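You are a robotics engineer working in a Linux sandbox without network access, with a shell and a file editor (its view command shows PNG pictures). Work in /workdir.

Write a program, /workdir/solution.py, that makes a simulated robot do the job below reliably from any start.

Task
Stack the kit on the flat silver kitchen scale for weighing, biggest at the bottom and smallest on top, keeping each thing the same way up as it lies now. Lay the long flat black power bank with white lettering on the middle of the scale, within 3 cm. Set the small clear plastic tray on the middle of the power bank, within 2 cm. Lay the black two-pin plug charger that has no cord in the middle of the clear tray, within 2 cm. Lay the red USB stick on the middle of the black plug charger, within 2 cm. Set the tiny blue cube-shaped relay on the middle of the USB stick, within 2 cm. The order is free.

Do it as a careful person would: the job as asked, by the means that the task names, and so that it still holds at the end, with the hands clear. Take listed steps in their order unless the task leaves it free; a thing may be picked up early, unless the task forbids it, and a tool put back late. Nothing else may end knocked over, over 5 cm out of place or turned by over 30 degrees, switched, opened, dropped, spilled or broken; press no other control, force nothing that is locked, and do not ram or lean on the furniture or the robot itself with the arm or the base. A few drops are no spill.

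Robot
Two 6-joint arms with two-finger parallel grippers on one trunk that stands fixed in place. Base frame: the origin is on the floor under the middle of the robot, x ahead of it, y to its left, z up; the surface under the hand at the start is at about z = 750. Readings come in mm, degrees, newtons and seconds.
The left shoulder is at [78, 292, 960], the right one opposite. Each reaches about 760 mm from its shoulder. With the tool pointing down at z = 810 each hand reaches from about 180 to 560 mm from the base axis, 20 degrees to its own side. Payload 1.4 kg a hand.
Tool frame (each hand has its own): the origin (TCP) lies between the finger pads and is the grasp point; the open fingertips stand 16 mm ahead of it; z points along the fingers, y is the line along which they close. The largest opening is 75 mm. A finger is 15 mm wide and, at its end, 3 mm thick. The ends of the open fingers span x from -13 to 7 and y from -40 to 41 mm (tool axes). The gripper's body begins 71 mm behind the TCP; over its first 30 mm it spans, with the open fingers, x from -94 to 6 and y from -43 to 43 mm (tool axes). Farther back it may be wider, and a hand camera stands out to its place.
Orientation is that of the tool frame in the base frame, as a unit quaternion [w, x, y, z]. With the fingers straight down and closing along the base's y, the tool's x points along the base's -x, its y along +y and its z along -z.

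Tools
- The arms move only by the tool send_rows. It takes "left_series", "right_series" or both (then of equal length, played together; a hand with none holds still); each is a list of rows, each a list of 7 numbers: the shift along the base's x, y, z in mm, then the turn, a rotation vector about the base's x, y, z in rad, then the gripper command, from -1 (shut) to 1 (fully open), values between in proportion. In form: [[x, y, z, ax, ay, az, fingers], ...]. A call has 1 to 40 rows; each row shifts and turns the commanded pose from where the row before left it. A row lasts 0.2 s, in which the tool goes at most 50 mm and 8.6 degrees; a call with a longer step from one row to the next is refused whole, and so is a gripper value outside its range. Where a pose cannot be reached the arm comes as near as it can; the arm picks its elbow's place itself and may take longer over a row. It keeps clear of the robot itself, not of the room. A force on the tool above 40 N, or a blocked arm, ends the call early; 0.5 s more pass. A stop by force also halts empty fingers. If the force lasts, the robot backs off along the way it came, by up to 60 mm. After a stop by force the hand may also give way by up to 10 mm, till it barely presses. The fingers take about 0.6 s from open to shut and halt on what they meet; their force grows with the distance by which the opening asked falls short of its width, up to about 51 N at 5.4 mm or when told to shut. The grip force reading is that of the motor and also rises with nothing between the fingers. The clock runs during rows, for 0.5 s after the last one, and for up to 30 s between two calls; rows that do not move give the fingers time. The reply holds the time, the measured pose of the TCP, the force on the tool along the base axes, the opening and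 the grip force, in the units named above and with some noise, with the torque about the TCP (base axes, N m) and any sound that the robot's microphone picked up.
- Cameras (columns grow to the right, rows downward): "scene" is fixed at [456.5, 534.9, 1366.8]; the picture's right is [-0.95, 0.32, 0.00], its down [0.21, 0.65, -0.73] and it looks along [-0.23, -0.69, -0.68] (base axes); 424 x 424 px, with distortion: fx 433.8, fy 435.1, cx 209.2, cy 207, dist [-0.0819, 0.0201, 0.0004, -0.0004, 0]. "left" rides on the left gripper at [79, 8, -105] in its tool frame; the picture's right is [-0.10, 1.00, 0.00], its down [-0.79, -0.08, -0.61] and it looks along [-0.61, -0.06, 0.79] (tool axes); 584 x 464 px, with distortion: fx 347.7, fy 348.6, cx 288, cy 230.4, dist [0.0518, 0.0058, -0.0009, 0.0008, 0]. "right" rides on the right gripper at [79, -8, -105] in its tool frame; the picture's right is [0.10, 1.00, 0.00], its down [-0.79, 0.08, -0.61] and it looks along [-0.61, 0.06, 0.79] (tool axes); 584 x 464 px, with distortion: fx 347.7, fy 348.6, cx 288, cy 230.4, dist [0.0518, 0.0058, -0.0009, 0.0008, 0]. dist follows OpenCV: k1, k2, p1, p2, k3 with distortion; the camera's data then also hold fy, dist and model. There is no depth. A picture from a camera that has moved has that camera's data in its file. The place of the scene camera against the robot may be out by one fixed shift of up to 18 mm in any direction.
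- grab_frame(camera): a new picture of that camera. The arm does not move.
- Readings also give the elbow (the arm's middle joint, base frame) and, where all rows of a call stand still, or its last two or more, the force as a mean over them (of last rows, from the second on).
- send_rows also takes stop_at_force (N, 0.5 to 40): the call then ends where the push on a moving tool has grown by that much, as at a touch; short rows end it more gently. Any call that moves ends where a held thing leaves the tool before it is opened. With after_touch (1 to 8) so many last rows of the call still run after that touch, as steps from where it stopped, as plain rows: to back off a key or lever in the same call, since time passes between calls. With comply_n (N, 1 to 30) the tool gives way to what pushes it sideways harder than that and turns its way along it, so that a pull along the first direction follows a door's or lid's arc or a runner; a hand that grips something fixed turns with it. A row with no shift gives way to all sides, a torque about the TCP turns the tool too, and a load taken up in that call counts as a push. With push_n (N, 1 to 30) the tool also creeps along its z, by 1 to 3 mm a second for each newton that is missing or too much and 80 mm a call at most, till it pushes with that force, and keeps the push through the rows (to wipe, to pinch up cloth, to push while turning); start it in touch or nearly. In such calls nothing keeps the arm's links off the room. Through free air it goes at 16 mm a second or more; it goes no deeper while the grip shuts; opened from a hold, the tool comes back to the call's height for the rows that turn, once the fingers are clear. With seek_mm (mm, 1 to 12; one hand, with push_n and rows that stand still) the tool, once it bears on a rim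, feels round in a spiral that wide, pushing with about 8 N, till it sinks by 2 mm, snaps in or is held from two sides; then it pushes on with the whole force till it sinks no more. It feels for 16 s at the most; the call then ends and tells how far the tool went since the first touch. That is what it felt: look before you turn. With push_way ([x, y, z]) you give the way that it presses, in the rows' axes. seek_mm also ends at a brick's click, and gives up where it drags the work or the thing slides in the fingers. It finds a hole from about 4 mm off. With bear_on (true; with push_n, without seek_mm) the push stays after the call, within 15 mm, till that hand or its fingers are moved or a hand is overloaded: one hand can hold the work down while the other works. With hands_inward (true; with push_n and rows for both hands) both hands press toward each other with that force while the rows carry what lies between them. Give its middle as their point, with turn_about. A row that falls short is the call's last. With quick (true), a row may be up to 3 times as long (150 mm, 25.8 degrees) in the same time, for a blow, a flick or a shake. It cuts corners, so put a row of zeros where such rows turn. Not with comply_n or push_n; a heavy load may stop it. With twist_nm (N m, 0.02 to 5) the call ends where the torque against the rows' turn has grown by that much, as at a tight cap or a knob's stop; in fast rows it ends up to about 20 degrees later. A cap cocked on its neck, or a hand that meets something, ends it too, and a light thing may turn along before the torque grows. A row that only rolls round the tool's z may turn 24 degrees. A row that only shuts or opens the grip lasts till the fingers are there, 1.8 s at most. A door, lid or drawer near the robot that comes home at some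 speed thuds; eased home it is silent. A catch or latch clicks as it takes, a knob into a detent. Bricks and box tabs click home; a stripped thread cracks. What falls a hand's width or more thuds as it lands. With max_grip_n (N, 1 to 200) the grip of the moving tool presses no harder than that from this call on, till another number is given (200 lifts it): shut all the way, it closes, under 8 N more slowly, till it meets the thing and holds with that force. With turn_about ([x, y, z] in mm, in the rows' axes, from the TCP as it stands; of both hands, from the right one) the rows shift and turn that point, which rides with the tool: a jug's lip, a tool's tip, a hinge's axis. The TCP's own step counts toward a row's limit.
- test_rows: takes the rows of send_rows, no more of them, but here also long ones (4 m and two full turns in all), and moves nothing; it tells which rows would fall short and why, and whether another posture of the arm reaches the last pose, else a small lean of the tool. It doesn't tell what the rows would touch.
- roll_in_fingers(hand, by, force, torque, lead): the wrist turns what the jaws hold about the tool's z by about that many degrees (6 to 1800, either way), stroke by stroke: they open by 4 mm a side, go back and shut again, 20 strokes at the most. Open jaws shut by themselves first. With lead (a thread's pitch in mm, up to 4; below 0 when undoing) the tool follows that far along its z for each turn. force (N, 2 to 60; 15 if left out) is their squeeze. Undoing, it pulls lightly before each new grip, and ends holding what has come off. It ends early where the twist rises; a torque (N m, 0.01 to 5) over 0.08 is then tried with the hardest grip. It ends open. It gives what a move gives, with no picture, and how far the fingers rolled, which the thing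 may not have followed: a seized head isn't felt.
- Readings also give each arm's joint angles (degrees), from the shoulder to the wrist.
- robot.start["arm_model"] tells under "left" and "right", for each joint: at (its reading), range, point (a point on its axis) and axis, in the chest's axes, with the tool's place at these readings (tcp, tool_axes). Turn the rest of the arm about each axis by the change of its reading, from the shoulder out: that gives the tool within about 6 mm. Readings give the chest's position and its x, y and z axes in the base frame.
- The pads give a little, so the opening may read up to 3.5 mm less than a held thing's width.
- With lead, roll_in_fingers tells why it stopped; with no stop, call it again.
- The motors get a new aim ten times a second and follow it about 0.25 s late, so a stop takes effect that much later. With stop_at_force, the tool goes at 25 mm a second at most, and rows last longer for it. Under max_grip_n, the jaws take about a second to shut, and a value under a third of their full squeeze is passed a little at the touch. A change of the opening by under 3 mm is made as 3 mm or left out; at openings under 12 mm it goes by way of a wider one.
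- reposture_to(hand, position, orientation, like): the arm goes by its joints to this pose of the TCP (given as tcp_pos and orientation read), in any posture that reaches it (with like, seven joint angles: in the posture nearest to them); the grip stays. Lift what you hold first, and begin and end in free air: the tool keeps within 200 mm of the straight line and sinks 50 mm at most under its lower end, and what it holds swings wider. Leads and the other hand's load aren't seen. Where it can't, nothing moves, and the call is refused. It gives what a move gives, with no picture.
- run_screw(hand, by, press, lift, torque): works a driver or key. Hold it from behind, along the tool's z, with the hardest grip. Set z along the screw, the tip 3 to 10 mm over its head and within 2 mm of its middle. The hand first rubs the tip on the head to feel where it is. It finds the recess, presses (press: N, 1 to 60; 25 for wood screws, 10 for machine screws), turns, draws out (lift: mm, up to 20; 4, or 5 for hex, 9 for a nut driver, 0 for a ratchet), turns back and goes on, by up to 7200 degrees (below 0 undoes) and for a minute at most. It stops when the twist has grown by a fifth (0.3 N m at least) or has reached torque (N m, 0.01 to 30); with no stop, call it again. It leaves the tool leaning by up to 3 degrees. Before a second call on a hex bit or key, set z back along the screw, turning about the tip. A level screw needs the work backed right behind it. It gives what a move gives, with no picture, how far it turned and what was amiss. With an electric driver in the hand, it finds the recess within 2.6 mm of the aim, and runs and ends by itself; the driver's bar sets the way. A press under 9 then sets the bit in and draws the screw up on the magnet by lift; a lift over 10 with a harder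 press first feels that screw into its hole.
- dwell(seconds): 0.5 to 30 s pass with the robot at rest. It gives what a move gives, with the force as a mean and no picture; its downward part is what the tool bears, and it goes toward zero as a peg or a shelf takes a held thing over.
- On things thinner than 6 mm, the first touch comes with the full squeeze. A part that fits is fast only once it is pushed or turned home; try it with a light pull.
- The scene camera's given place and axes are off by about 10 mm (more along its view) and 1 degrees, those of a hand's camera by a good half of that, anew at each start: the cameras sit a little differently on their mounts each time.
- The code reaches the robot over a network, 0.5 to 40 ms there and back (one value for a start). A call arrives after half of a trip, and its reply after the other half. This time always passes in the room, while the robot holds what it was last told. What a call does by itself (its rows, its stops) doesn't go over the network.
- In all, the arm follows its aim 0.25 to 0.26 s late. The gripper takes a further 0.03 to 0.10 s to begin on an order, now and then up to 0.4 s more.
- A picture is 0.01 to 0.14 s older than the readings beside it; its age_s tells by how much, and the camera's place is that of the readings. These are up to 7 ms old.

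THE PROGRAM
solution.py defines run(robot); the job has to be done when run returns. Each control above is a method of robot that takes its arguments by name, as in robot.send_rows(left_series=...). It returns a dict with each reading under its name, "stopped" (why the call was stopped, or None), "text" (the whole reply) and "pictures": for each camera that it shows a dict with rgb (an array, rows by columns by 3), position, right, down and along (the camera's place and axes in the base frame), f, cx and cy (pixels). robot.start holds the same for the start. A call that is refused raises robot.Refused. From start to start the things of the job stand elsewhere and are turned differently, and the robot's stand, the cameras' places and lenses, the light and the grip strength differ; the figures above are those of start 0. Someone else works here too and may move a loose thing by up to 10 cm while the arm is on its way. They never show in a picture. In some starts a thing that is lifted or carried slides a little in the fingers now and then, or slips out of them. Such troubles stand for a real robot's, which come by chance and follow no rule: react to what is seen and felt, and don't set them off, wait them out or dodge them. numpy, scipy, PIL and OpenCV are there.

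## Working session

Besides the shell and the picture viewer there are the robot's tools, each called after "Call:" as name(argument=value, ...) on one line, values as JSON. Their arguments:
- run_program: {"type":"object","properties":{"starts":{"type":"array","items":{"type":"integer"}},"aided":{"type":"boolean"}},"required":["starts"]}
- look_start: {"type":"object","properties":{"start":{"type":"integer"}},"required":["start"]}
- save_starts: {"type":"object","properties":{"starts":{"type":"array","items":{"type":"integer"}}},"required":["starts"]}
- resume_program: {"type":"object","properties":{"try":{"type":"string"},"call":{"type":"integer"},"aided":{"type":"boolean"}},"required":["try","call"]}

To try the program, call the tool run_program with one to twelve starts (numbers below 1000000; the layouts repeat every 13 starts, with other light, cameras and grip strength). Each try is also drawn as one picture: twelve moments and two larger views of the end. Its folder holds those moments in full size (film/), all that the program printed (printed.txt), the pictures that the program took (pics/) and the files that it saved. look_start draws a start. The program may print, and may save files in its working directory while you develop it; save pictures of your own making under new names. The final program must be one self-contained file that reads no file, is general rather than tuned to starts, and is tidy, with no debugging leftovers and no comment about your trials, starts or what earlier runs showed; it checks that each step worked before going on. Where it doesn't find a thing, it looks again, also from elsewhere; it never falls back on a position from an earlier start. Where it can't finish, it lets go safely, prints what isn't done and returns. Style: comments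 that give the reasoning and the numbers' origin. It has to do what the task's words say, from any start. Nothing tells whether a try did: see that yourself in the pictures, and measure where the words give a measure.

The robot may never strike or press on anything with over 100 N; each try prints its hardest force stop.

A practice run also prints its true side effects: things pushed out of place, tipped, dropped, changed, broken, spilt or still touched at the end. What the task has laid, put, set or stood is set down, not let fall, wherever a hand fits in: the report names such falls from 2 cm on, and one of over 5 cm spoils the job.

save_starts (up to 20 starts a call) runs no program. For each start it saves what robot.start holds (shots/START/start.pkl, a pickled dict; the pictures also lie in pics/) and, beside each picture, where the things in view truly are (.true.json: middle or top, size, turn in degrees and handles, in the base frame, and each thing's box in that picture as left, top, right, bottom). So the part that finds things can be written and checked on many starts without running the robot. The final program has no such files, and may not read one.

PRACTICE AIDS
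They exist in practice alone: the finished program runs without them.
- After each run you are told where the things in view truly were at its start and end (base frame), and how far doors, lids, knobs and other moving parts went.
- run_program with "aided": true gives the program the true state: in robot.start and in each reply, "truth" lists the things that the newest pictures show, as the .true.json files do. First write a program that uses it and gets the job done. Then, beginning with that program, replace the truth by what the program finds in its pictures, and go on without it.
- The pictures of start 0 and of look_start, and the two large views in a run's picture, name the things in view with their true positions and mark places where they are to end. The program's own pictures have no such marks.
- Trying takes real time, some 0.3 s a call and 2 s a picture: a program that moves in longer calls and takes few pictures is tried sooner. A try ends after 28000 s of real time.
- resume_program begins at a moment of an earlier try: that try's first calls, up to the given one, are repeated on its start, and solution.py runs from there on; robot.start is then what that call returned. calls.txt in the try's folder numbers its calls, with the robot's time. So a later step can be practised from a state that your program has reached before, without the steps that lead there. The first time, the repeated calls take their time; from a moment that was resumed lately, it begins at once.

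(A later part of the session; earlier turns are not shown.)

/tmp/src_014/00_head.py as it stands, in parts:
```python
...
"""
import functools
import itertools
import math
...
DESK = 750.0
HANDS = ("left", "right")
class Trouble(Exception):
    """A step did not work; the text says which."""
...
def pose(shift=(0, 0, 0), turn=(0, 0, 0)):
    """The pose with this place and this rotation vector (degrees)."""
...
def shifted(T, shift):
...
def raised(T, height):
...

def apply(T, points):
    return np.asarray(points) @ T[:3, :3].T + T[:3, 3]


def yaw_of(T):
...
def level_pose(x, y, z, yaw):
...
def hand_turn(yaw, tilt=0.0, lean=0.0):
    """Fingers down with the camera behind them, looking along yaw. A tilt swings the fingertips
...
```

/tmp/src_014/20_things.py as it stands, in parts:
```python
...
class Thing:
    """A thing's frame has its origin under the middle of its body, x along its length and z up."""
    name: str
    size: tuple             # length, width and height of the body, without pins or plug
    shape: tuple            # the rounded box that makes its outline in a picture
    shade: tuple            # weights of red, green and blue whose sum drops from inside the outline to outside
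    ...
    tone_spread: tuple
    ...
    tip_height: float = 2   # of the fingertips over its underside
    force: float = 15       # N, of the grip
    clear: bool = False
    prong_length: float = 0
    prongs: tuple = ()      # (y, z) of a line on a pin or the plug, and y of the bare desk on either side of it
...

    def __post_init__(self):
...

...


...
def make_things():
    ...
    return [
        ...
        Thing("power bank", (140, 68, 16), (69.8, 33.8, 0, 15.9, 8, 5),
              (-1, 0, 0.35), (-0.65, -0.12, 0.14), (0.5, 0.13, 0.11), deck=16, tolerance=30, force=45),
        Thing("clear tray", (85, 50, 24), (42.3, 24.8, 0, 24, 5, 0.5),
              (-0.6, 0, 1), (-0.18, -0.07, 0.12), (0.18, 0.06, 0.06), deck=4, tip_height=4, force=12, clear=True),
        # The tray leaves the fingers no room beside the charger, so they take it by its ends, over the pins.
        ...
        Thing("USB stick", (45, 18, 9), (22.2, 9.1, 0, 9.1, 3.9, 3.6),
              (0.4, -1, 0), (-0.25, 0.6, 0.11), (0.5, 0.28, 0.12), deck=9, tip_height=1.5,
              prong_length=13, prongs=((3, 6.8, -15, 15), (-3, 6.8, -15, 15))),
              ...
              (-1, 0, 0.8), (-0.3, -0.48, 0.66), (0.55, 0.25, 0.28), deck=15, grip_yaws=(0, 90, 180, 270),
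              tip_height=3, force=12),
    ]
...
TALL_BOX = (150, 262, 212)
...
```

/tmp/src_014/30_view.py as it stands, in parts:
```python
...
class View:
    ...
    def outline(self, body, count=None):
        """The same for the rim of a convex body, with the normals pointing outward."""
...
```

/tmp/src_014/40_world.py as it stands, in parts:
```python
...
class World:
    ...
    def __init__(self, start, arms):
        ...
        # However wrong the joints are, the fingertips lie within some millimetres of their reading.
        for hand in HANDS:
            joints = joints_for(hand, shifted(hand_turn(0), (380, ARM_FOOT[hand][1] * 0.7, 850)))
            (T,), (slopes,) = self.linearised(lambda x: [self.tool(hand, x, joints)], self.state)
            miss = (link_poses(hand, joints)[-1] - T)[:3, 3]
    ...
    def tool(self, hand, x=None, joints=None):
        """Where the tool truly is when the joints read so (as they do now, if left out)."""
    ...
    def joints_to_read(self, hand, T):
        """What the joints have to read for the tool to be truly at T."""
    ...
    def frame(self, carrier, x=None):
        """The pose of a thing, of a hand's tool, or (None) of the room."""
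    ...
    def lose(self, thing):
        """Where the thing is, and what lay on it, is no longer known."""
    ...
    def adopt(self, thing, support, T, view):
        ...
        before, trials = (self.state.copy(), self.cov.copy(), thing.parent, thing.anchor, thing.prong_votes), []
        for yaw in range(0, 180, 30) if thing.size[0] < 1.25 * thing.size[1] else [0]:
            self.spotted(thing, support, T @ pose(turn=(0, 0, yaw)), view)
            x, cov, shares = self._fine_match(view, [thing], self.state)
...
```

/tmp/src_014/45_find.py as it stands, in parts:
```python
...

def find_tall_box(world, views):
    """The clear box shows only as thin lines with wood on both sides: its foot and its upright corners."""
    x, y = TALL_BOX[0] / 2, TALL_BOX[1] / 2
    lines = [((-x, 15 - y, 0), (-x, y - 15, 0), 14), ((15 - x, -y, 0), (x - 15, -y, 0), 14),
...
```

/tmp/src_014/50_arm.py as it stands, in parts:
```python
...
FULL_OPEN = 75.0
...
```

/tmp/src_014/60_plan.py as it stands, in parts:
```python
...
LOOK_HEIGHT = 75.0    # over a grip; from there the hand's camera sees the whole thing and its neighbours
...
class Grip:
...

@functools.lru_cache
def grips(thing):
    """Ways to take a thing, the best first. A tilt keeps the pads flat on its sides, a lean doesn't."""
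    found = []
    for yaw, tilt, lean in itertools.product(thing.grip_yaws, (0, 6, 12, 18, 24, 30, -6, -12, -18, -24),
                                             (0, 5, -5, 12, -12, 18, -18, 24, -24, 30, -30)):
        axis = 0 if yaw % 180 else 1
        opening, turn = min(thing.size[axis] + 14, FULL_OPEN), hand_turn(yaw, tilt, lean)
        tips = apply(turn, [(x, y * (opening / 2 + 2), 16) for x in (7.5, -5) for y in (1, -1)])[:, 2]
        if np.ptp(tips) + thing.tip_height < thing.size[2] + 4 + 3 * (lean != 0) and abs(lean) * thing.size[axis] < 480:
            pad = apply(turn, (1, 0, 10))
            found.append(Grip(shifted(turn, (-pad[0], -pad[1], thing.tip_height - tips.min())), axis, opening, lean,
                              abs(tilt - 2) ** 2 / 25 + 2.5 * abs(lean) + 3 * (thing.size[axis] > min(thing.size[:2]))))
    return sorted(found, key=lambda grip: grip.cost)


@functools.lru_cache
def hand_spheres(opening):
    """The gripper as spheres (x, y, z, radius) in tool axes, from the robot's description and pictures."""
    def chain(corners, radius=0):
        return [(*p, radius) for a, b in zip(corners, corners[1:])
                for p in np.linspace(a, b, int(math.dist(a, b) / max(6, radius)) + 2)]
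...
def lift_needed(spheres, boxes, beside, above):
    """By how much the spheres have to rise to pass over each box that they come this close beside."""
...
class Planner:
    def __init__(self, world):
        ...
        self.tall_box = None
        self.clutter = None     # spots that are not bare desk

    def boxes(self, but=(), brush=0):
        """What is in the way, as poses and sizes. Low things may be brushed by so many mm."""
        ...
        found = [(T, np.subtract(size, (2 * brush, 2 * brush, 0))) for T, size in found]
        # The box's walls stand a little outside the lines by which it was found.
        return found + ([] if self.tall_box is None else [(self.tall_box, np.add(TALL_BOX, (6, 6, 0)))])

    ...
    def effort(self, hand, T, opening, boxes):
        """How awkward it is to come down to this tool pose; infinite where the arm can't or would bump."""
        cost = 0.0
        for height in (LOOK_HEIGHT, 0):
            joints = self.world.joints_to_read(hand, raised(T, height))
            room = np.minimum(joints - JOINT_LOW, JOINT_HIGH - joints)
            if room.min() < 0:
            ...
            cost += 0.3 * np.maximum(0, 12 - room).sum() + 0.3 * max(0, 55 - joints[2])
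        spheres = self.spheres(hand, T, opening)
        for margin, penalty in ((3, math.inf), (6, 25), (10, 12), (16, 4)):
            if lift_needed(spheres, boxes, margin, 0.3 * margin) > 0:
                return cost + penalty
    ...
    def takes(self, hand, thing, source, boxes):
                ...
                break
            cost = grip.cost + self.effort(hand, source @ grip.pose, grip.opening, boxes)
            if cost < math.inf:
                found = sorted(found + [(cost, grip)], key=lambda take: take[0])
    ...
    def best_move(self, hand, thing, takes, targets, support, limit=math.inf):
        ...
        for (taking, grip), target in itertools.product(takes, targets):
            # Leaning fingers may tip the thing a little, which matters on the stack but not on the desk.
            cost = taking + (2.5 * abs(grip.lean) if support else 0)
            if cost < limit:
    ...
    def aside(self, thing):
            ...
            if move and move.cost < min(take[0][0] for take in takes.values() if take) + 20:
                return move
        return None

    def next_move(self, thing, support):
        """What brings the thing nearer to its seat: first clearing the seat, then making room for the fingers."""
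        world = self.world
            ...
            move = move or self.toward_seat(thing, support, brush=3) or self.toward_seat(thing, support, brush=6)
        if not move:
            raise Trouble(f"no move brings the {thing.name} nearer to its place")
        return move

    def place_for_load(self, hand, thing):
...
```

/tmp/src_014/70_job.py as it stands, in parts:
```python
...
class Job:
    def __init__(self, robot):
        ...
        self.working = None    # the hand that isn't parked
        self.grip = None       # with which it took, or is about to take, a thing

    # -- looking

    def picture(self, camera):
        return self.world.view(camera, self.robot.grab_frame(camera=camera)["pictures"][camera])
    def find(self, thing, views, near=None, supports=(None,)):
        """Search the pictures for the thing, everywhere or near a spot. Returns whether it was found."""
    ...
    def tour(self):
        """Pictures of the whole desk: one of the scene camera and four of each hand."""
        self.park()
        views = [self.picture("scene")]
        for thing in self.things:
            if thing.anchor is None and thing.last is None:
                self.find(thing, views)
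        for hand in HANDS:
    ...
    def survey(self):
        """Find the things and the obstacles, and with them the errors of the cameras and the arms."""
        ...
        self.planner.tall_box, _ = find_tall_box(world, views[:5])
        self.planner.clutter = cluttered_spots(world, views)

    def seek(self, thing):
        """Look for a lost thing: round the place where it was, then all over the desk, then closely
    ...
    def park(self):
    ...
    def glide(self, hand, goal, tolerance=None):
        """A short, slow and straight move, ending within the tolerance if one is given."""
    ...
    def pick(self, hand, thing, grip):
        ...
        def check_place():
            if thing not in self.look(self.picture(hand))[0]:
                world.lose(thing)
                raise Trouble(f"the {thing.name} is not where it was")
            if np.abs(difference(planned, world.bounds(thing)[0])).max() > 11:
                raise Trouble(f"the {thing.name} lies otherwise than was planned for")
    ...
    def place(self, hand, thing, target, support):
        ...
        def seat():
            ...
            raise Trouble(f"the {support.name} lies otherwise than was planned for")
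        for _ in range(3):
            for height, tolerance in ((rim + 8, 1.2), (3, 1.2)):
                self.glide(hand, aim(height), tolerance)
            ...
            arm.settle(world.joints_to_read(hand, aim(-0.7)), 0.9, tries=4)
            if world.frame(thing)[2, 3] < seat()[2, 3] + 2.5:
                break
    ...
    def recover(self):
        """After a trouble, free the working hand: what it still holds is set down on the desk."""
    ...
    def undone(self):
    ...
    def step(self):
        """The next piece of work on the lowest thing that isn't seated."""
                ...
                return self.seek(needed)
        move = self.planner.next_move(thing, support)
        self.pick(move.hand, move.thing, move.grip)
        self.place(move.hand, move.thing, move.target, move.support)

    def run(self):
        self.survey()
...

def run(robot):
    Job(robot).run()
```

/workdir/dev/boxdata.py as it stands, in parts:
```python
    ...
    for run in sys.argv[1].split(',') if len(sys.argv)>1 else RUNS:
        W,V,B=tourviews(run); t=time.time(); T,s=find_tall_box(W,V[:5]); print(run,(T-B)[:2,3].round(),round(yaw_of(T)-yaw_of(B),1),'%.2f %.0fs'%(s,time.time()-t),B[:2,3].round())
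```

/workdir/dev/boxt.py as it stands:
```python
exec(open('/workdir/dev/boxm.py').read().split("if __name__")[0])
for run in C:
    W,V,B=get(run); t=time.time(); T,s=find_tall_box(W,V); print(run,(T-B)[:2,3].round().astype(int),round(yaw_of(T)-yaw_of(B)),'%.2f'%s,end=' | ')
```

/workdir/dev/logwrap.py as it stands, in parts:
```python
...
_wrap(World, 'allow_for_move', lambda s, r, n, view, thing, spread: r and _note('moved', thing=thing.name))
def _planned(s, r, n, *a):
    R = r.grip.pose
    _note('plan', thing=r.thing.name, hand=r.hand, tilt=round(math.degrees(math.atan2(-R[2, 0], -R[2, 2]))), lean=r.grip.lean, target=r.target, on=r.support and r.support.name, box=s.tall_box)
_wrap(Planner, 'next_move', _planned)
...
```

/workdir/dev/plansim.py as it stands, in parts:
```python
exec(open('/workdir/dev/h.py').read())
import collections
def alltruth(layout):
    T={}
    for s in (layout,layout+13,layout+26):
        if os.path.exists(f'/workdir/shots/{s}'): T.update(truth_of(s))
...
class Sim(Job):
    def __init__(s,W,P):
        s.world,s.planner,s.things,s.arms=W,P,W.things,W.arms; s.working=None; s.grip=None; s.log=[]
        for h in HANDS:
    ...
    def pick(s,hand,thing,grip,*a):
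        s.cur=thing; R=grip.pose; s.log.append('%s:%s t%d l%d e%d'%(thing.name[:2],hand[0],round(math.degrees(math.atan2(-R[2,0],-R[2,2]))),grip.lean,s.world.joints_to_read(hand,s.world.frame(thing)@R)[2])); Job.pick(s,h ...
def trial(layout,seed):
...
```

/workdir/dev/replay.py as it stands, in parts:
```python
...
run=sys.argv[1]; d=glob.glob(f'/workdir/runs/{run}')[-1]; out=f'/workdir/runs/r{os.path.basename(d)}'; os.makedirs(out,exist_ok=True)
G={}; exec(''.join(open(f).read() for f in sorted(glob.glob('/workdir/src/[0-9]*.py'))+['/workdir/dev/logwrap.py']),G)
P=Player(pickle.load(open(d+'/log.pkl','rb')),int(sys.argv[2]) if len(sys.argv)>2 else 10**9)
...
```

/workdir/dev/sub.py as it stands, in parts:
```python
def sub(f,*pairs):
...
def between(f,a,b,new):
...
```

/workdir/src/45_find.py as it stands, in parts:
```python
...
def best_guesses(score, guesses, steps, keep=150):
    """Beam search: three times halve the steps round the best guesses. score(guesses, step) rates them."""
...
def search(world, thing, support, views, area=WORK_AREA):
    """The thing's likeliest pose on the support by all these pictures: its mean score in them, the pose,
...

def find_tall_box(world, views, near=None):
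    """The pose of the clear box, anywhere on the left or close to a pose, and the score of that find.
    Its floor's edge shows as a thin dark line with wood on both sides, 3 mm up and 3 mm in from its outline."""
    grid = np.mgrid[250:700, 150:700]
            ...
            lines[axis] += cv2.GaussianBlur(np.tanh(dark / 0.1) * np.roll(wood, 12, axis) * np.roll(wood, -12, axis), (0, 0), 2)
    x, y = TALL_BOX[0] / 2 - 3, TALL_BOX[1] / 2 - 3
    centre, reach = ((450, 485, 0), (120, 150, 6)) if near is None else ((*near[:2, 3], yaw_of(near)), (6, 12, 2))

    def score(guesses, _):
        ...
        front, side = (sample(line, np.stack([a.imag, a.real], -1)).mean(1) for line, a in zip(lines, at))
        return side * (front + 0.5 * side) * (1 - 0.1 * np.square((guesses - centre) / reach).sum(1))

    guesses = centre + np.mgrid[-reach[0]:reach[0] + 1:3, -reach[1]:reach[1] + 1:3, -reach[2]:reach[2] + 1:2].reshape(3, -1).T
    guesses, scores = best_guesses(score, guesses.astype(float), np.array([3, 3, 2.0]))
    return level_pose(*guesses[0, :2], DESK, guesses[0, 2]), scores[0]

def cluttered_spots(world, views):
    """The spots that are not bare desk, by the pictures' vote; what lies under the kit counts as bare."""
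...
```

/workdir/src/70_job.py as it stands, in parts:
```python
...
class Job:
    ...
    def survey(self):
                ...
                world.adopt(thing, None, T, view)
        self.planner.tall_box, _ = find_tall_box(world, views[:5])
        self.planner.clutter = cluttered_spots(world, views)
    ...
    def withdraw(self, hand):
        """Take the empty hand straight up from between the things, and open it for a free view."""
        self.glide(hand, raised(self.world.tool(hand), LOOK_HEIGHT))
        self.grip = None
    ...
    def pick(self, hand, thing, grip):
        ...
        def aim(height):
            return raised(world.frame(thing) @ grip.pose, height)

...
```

View /workdir/view/s.png

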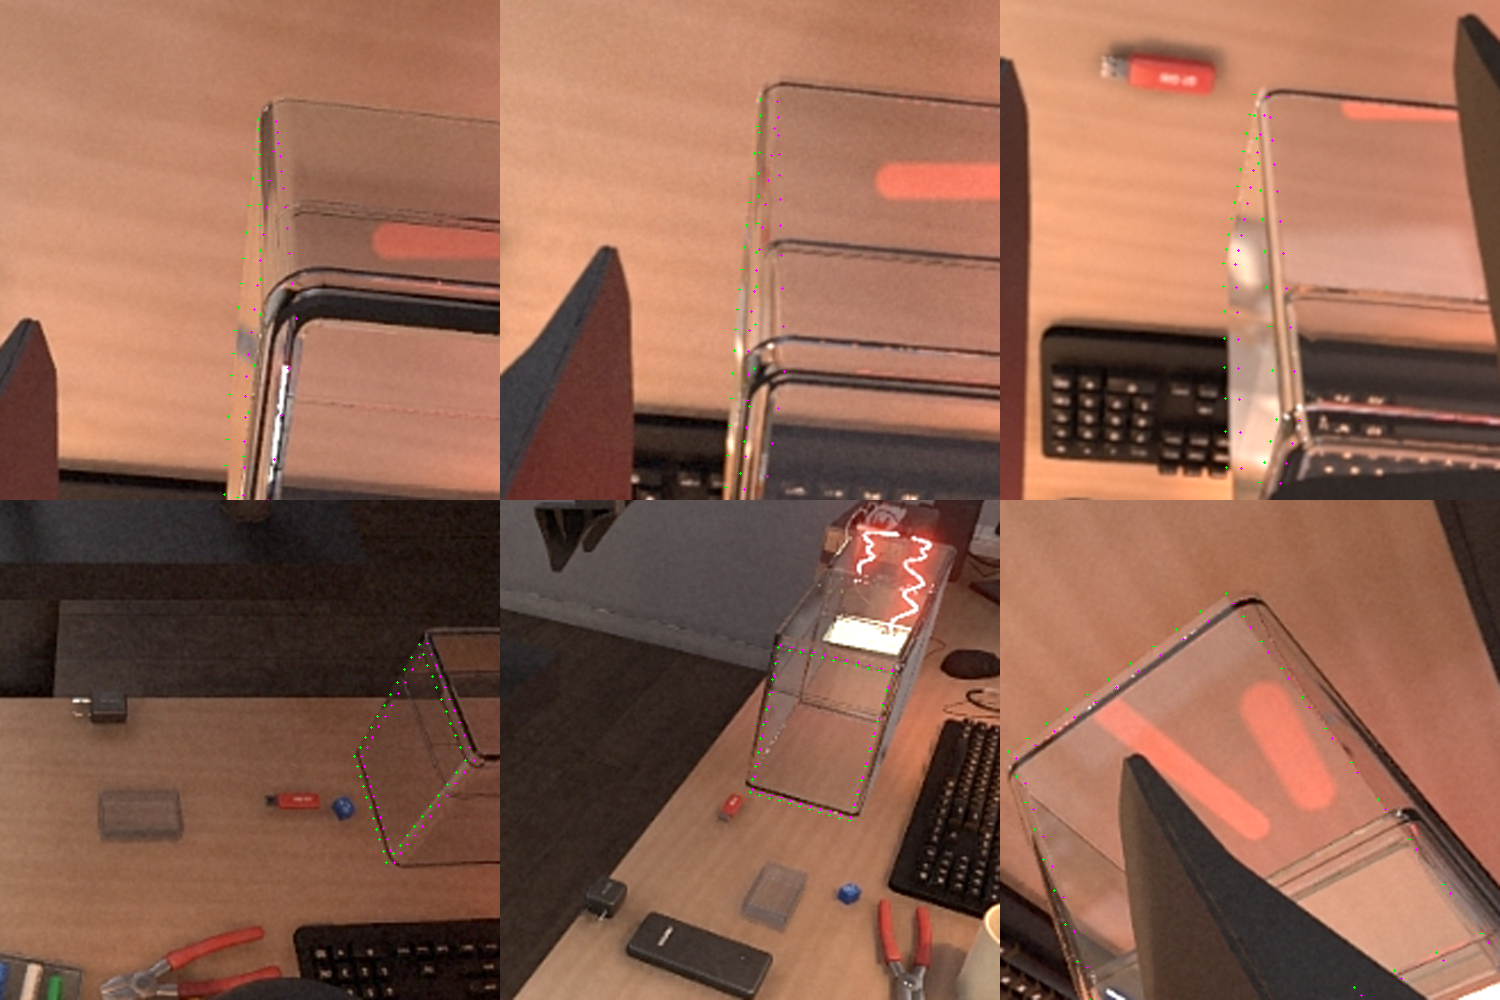

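```bash
cd /workdir; export OMP_NUM_THREADS=1; python - <<'E'
exec(open('/workdir/dev/sub.py').read())
sub('45_find.py','''def find_tall_box(world, views, near=None):
    """The pose of the clear box, anywhere on the left or close to a pose, and the score of that find.
    Its floor's edge shows as a thin dark line with wood on both sides, 3 mm up and 3 mm in from its outline."""''',
'''def find_tall_box(world, views):
    """The pose of the clear box. It shows only as a thin dark line with wood on both sides, where its
    floor meets the inside of its walls."""''',
'''    x, y = TALL_BOX[0] / 2 - 3, TALL_BOX[1] / 2 - 3
    centre, reach = ((450, 485, 0), (120, 150, 6)) if near is None else ((*near[:2, 3], yaw_of(near)), (6, 12, 2))
''','''    x, y = TALL_BOX[0] / 2 - 4, TALL_BOX[1] / 2 - 6
''',
''' * (1 - 0.1 * np.square((guesses - centre) / reach).sum(1))''',''' * (1 - 0.01 * guesses[:, 2] ** 2)''',
'''    guesses = centre + np.mgrid[-reach[0]:reach[0] + 1:3, -reach[1]:reach[1] + 1:3, -reach[2]:reach[2] + 1:2].reshape(3, -1).T
    guesses, scores = best_guesses(score, guesses.astype(float), np.array([3, 3, 2.0]))
    return level_pose(*guesses[0, :2], DESK, guesses[0, 2]), scores[0]''',
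'''    guesses, _ = best_guesses(score, np.mgrid[330:570:3., 335:635:3, -6:7:2].reshape(3, -1).T, np.array([3, 3, 2.0]))
    return level_pose(*guesses[0, :2], DESK, guesses[0, 2])''')
sub('70_job.py','self.planner.tall_box, _ = find','self.planner.tall_box = find')
sub('00_head.py','''def apply(T, points):''','''def backed_off(T, height):
    """The tool pose drawn back along its fingers till it is that much higher."""
    return T @ pose((0, 0, height / T[2, 2]))


def apply(T, points):''')
sub('20_things.py','''    force: float = 15       # N, of the grip
''','''    force: float = 15       # N, of the grip
    most_lean: float = 12   # of the fingers; more squeezes a round or a wide thing out of them
''','''deck=9, tip_height=1.5,''','''deck=9, tip_height=1.5, most_lean=5,''','''tip_height=3, force=12),''','''tip_height=3, force=12, most_lean=30),''',
'tolerance=30, force=45),','tolerance=30, force=45,\n              most_lean=5),','tip_height=4, force=12, clear=True),','tip_height=4, force=12, most_lean=5,\n              clear=True),')
between('60_plan.py','@functools.lru_cache\ndef grips(','@functools.lru_cache\ndef hand_spheres','''@functools.lru_cache
def grips(thing):
    """Ways to take a thing, the best first. A tilt keeps the pads flat on its sides, a lean doesn't.
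    A long, light thing can also be taken off its middle."""
    found = []
    for yaw, tilt, lean, off in itertools.product(
            thing.grip_yaws, range(-24, 43, 6), (0, 5, -5, 12, -12, 18, -18, 24, -24, 30, -30), (0, *thing.off_middle)):
        axis = 0 if yaw % 180 else 1
        opening, turn = min(thing.size[axis] + 14, FULL_OPEN), hand_turn(yaw, tilt, lean)
        tips = apply(turn, [(x, y * (opening / 2 + 2), 16) for x in (7.5, -5) for y in (1, -1)])[:, 2]
        pad, spheres = apply(turn, (1, 0, 10)), hand_spheres(round(opening))
        T = shifted(turn, (off - pad[0], -pad[1], thing.tip_height - tips.min()))
        bulk = spheres[spheres[:, 2] < -30]
        if (abs(lean) <= thing.most_lean and np.ptp(tips) + thing.tip_height < thing.size[2] + 4 + 3 * (lean != 0)
                and (apply(T, bulk[:, :3])[:, 2] - bulk[:, 3]).min() > 5):
            found.append(Grip(T, axis, opening, lean, abs(tilt - 2) ** 2 / 25 + 2.5 * abs(lean) + 1.2 * abs(off)
                              + 3 * (thing.size[axis] > min(thing.size[:2]))))
    return sorted(found, key=lambda grip: grip.cost)


''')
sub('20_things.py','''    clear: bool = False
''','''    off_middle: tuple = ()  # other places along it where it can be taken
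    clear: bool = False
''','most_lean=5,\n              prong_length=13','most_lean=5,\n              off_middle=(12, -12), prong_length=13','most_lean=5,\n              clear=True','most_lean=5,\n              off_middle=(18, -18), clear=True')
sub('60_plan.py','''        cost = 0.0
        for height in (LOOK_HEIGHT, 0):
            joints = self.world.joints_to_read(hand, raised(T, height))
''','''        cost, poses = 0.0, (backed_off(T, LOOK_HEIGHT), T)
        for joints in (self.world.joints_to_read(hand, T) for T in poses):
''','''        spheres = self.spheres(hand, T, opening)
        for margin, penalty in ((3, math.inf), (6, 25), (10, 12), (16, 4)):
''','''        spheres = np.vstack([self.spheres(hand, T, opening) for T in poses])
        for margin, penalty in ((3, math.inf), (6, 40), (10, 16), (16, 4)):
''','''        # The box's walls stand a little outside the lines by which it was found.
''','''        # The tall box is found to about 3 mm.
''')
sub('70_job.py','self.glide(hand, raised(self.world.tool(hand), LOOK_HEIGHT))','self.glide(hand, backed_off(self.world.tool(hand), LOOK_HEIGHT))',
'Take the empty hand straight up from between the things','Draw the empty hand out from between the things',
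'return raised(world.frame(thing) @ grip.pose, height)','return backed_off(world.frame(thing) @ grip.pose, height)')
E
sed -i 's/T,s=find_tall_box(W,V)/T=find_tall_box(W,V); s=0/' dev/boxt.py; sed -i 's/T,s=find_tall_box(W,V\[:5\])/T=find_tall_box(W,V[:5]); s=0/' dev/boxdata.py; python dev/boxt.py; echo
sed -i "s/s.log.append('%s:%s t%d l%d e%d'%(thing.name\[:2\],hand\[0\],round(math.degrees(math.atan2(-R\[2,0\],-R\[2,2\]))),grip.lean,/s.log.append('%s:%s t%d l%d o%d y%d e%d'%(thing.name[:2],hand[0],round(math.degrees(math.atan2(-R[2,0],-R[2,2]))),grip.lean,apply(R,(1,0,10))[0].round(),yaw_of(s.world.frame(thing)@R@np.diag([-1,1,-1,1])),/" dev/plansim.py; python dev/plansim.py "[0]"
```

```text
007_start21 [-8  1] 0 0.00 | 007_start25 [ 1 -1] -1 0.00 | 007_start26 [-5 -1] 1 0.00 | 010_start2 [-7  4] 0 0.00 | 010_start21 [-8  1] 1 0.00 | 010_start25 [ 0 -1] -1 0.00 | 010_start26 [-5 -1] 1 0.00 | 010_start4 [-1 -1] 0 0.00 | 010_start6 [1 4] 0 0.00 | 014_start1 [-3 -3] 0 0.00 | 014_start2 [-7  5] 0 0.00 | 014_start21 [-8  1] 1 0.00 | 014_start25 [ 0 -2] -1 0.00 | 014_start4 [ 0 -1] 0 0.00 | 014_start6 [0 4] 0 0.00 | 
0 0 ok 7s po:r t0 l0 o0 y0 e61 | cl:l t6 l0 o0 y-90 e64 | cl:r t0 l0 o0 y0 e72 | pl:r t12 l0 o0 y0 e58 | US:l t0 l0 o0 y-90 e120 | US:r t0 l0 o0 y0 e66 | re:l t0 l0 o0 y-90 e90 | re:r t0 l0 o0 y0 e66
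0 1 ok 5s po:r t6 l0 o0 y0 e58 | cl:l t18 l0 o0 y-90 e102 | pl:l t18 l0 o0 y0 e138 | US:l t0 l0 o0 y-90 e140 | US:r t6 l0 o0 y0 e69 | re:l t18 l0 o0 y90 e112
0 2 ok 8s po:l t30 l0 o0 y0 e79 | cl:l t0 l0 o0 y-90 e80 | cl:r t12 l0 o0 y45 e58 | pl:r t18 l0 o0 y0 e55 | US:l t0 l0 o0 y-90 e113 | US:r t0 l0 o0 y0 e66 | re:l t-6 l30 o0 y-84 e140 | re:r t6 l0 o0 y45 e73
0 3 ok 8s po:r t18 l0 o0 y0 e58 | cl:l t0 l0 o0 y90 e60 | cl:r t6 l0 o0 y90 e75 | pl:l t0 l0 o0 y0 e84 | pl:r t0 l0 o0 y90 e67 | US:l t0 l0 o0 y-90 e112 | US:r t6 l0 o0 y0 e75 | re:l t0 l0 o0 y-90 e76 | re:r t0 l0 o0 y0 e66
0 4 ok 8s po:r t0 l0 o0 y0 e85 | cl:l t0 l0 o0 y-90 e87 | cl:r t0 l0 o0 y0 e66 | pl:r t6 l0 o0 y0 e57 | US:l t18 l0 o12 y90 e109 | US:r t0 l0 o0 y0 e66 | re:l t36 l18 o0 y8 e130 | re:r t0 l0 o0 y0 e66
0 5 ok 8s po:r t6 l0 o0 y0 e57 | cl:l t-6 l-5 o0 y89 e54 | cl:r t6 l0 o0 y45 e66 | pl:l t0 l0 o0 y0 e86 | pl:r t0 l0 o0 y90 e67 | US:l t0 l0 o0 y-90 e124 | US:r t0 l0 o0 y0 e66 | re:l t6 l0 o0 y-28 e57 | re:r t0 l0 o0 y0 e66
0 6 ok 8s po:l t18 l0 o0 y0 e65 | po:r t12 l0 o0 y0 e61 | cl:l t0 l0 o0 y90 e54 | cl:r t12 l0 o0 y45 e57 | pl:r t18 l0 o0 y0 e54 | US:l t42 l0 o12 y90 e96 | re:l t24 l0 o0 y-32 e42 | re:r t6 l0 o0 y0 e68
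0 7 ok 5s po:r t6 l0 o0 y0 e57 | cl:l t24 l0 o0 y-90 e91 | pl:l t0 l0 o0 y0 e110 | pl:r t0 l0 o0 y-44 e73 | US:l t24 l0 o0 y-90 e140 | re:l t24 l0 o0 y24 e97
0 8 ok 5s po:r t0 l0 o0 y0 e80 | cl:r t24 l0 o0 y90 e49 | pl:r t6 l0 o0 y0 e66 | US:r t18 l0 o0 y90 e40 | re:l t0 l0 o0 y-90 e105 | re:r t0 l0 o0 y0 e66
0 9 ok 7s po:r t0 l0 o0 y0 e61 | cl:l t6 l0 o0 y-90 e64 | cl:r t0 l0 o0 y0 e72 | pl:r t12 l0 o0 y0 e58 | US:l t0 l0 o0 y-90 e120 | US:r t0 l0 o0 y0 e66 | re:l t0 l0 o0 y-90 e90 | re:r t0 l0 o0 y0 e66
0 10 ok 7s po:r t0 l0 o0 y0 e65 | cl:l t0 l0 o0 y-90 e67 | cl:r t0 l0 o0 y0 e66 | pl:l t0 l0 o0 y0 e123 | pl:r t0 l0 o0 y90 e67 | US:r t18 l0 o0 y90 e59 | re:l t0 l0 o0 y-33 e94 | re:r t0 l0 o0 y0 e66
0 11 ok 5s po:r t12 l0 o0 y0 e56 | cl:l t0 l0 o0 y-90 e86 | cl:r t0 l0 o0 y0 e66 | pl:r t18 l0 o0 y0 e45 | US:l t0 l0 o0 y-90 e142 | US:r t0 l0 o0 y0 e66 | re:l t12 l0 o0 y25 e125 | re:r t0 l0 o0 y0 e66
0 12 ok 4s po:r t0 l0 o0 y0 e96 | cl:r t6 l0 o0 y90 e59 | pl:r t0 l0 o0 y0 e114 | US:r t0 l0 o0 y90 e94 | re:l t0 l0 o0 y-6 e68 | re:r t0 l0 o0 y0 e66
```

```bash
cd /workdir; export OMP_NUM_THREADS=1; python - <<'E'
exec(open('/workdir/dev/sub.py').read())
sub('00_head.py','import functools\n','import collections\nimport contextlib\nimport functools\n')
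sub('60_plan.py','''            # Leaning fingers may tip the thing a little, which matters on the stack but not on the desk.
            cost = taking + (2.5 * abs(grip.lean) if support else 0)''','''            # An awkward grip may tip the thing a little, which matters on the stack but not on the desk.
            cost = taking + (0.5 * grip.cost + 1.25 * abs(grip.lean) if support else 0)''',
'''        self.clutter = None     # spots that are not bare desk
''','''        self.clutter = None     # spots that are not bare desk
        self.failed = collections.Counter()     # how often a hand has come up empty with a grip
''',
'''            cost = grip.cost + self.effort(hand, source @ grip.pose, grip.opening, boxes)
''','''            cost = grip.cost + 10 * self.failed[hand, grip] + self.effort(hand, source @ grip.pose, grip.opening, boxes)
''',
'''        """What brings the thing nearer to its seat: first clearing the seat, then making room for the fingers."""''',
'''        """What brings the thing nearer to its seat, if anything does: first clearing the seat, then making
        room for the fingers."""''',
'''        if not move:
            raise Trouble(f"no move brings the {thing.name} nearer to its place")
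        return move
''','''        return move
''')
sub('40_world.py','''        for yaw in range(0, 180, 30) if thing.size[0] < 1.25 * thing.size[1] else [0]:
''','''        if thing.anchor is not None and self.frame(thing)[:2, 0] @ T[:2, 0] < 0:
            T = T @ pose(turn=(0, 0, 180))      # so that what it carries keeps its side
        for yaw in range(0, 180, 30) if thing.size[0] < 1.25 * thing.size[1] else [0]:
''')
sub('70_job.py','''        self.grip = None       # with which it took, or is about to take, a thing
''','''        self.grip = None       # with which it took, or is about to take, a thing
        self.surveyed = False
        for hand in HANDS:
            self.world.view(hand, robot.start["pictures"][hand])
''','''        for hand in HANDS:
            world.view(hand, self.robot.start["pictures"][hand])
            x, y, z''','''        self.park()
        for hand in HANDS:
            x, y, z''','''        for thing in self.things:
            score, T, view = search(world, thing, None, views)
''','''        for thing in [thing for thing in self.things if thing.parent is None]:
            score, T, view = search(world, thing, None, views)
''','''        self.planner.clutter = cluttered_spots(world, views)
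''','''        self.planner.clutter = cluttered_spots(world, views)
        self.surveyed = True
''','''            world.lose(thing)
            raise Trouble(f"the fingers closed to {arm.width:.0f} mm on the {thing.name}")''','''            world.lose(thing)
            self.planner.failed[hand, grip] += 1
            raise Trouble(f"the fingers have not got the {thing.name}")''',
'''        for _ in range(3):
            for height, tolerance''','''        # If it stays a little high try after try, it is resting and has been misjudged in the fingers.
        for gap in (2.5, 5, 7):
            for height, tolerance''','seat()[2, 3] + 2.5:','seat()[2, 3] + gap:',
'''        move = self.planner.next_move(thing, support)
''','''        move = self.planner.next_move(thing, support)
        if move is None:
            self.surveyed = False
            raise Trouble(f"no move brings the {thing.name} nearer to its place")
''')
between('70_job.py','    def run(self):','def run(robot):','''    def let_go(self):
        """Lower what is still held onto whatever lies below it, and clear the hands."""
        world, hand = self.world, self.working
        for thing in world.known:
            if thing.parent == hand is not None:
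                T = world.frame(thing)
                load = apply(raised(T, DESK - T[2, 3]), thing.body)
                drop = T[2, 3] - DESK - lift_needed(np.c_[load, np.zeros(len(load))], self.planner.boxes(), 0, 0)
                with contextlib.suppress(Trouble):
                    self.glide(hand, raised(world.tool(hand), -drop))
                world.lose(thing)
        for action in (self.recover, self.park):
            with contextlib.suppress(Trouble):
                action()

    def run(self):
        troubles = collections.Counter()
        # Five things, each passed on once, take ten steps; the rest is for troubles.
        for _ in range(50):
            try:
                self.recover()
                if not self.surveyed:
                    self.survey()
                if not self.undone():
                    break
                self.step()
            except Trouble as trouble:
                print("Trouble:", trouble)
                troubles[str(trouble)] += 1
                if troubles[str(trouble)] > 5:
                    break
        self.let_go()
        for thing, support in self.undone():
            print(f"Not done: the {thing.name} does not lie on the middle of the {support.name}.")


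''')
s=open('/workdir/dev/logwrap.py').read().replace("def _planned(s, r, n, *a):\n","def _planned(s, r, n, *a):\n    if r is None: return\n"); open('/workdir/dev/logwrap.py','w').write(s)
s=open('/workdir/dev/plansim.py').read().replace("s.working=None;","s.working=None; s.surveyed=True;"); open('/workdir/dev/plansim.py','w').write(s)
E
sed -i 's/if thing.parent == hand is not None:/if thing.parent in HANDS:/' src/70_job.py; python dev/plansim.py "[0]" "[2,4,6]"; ./build.sh; python -c "import solution"; (python dev/plansim.py "range(1,9)" > /tmp/ps.txt 2>&1 &)
```

```text
0 2 ok 6s po:l t30 l0 o0 y0 e79 | cl:l t0 l0 o0 y-90 e80 | cl:r t6 l0 o0 y45 e59 | pl:r t18 l0 o0 y0 e55 | US:l t0 l0 o0 y-90 e113 | US:r t0 l0 o0 y0 e66 | re:l t-6 l30 o0 y-84 e140 | re:r t6 l0 o0 y45 e73
0 4 ok 6s po:r t0 l0 o0 y0 e85 | cl:l t0 l0 o0 y-90 e87 | cl:r t0 l0 o0 y0 e66 | pl:r t6 l0 o0 y0 e57 | US:l t18 l0 o12 y90 e109 | US:r t0 l0 o0 y0 e66 | re:l t36 l18 o0 y8 e130 | re:r t0 l0 o0 y0 e66
0 6 ok 8s po:l t18 l0 o0 y0 e65 | po:r t12 l0 o0 y0 e61 | cl:l t0 l0 o0 y90 e54 | cl:r t12 l0 o0 y45 e57 | pl:r t18 l0 o0 y0 e54 | US:l t36 l0 o12 y90 e98 | US:r t6 l0 o0 y90 e69 | re:l t24 l0 o0 y-32 e42 | re:r t6 l0 o0 y0 e68
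1624 solution.py
```

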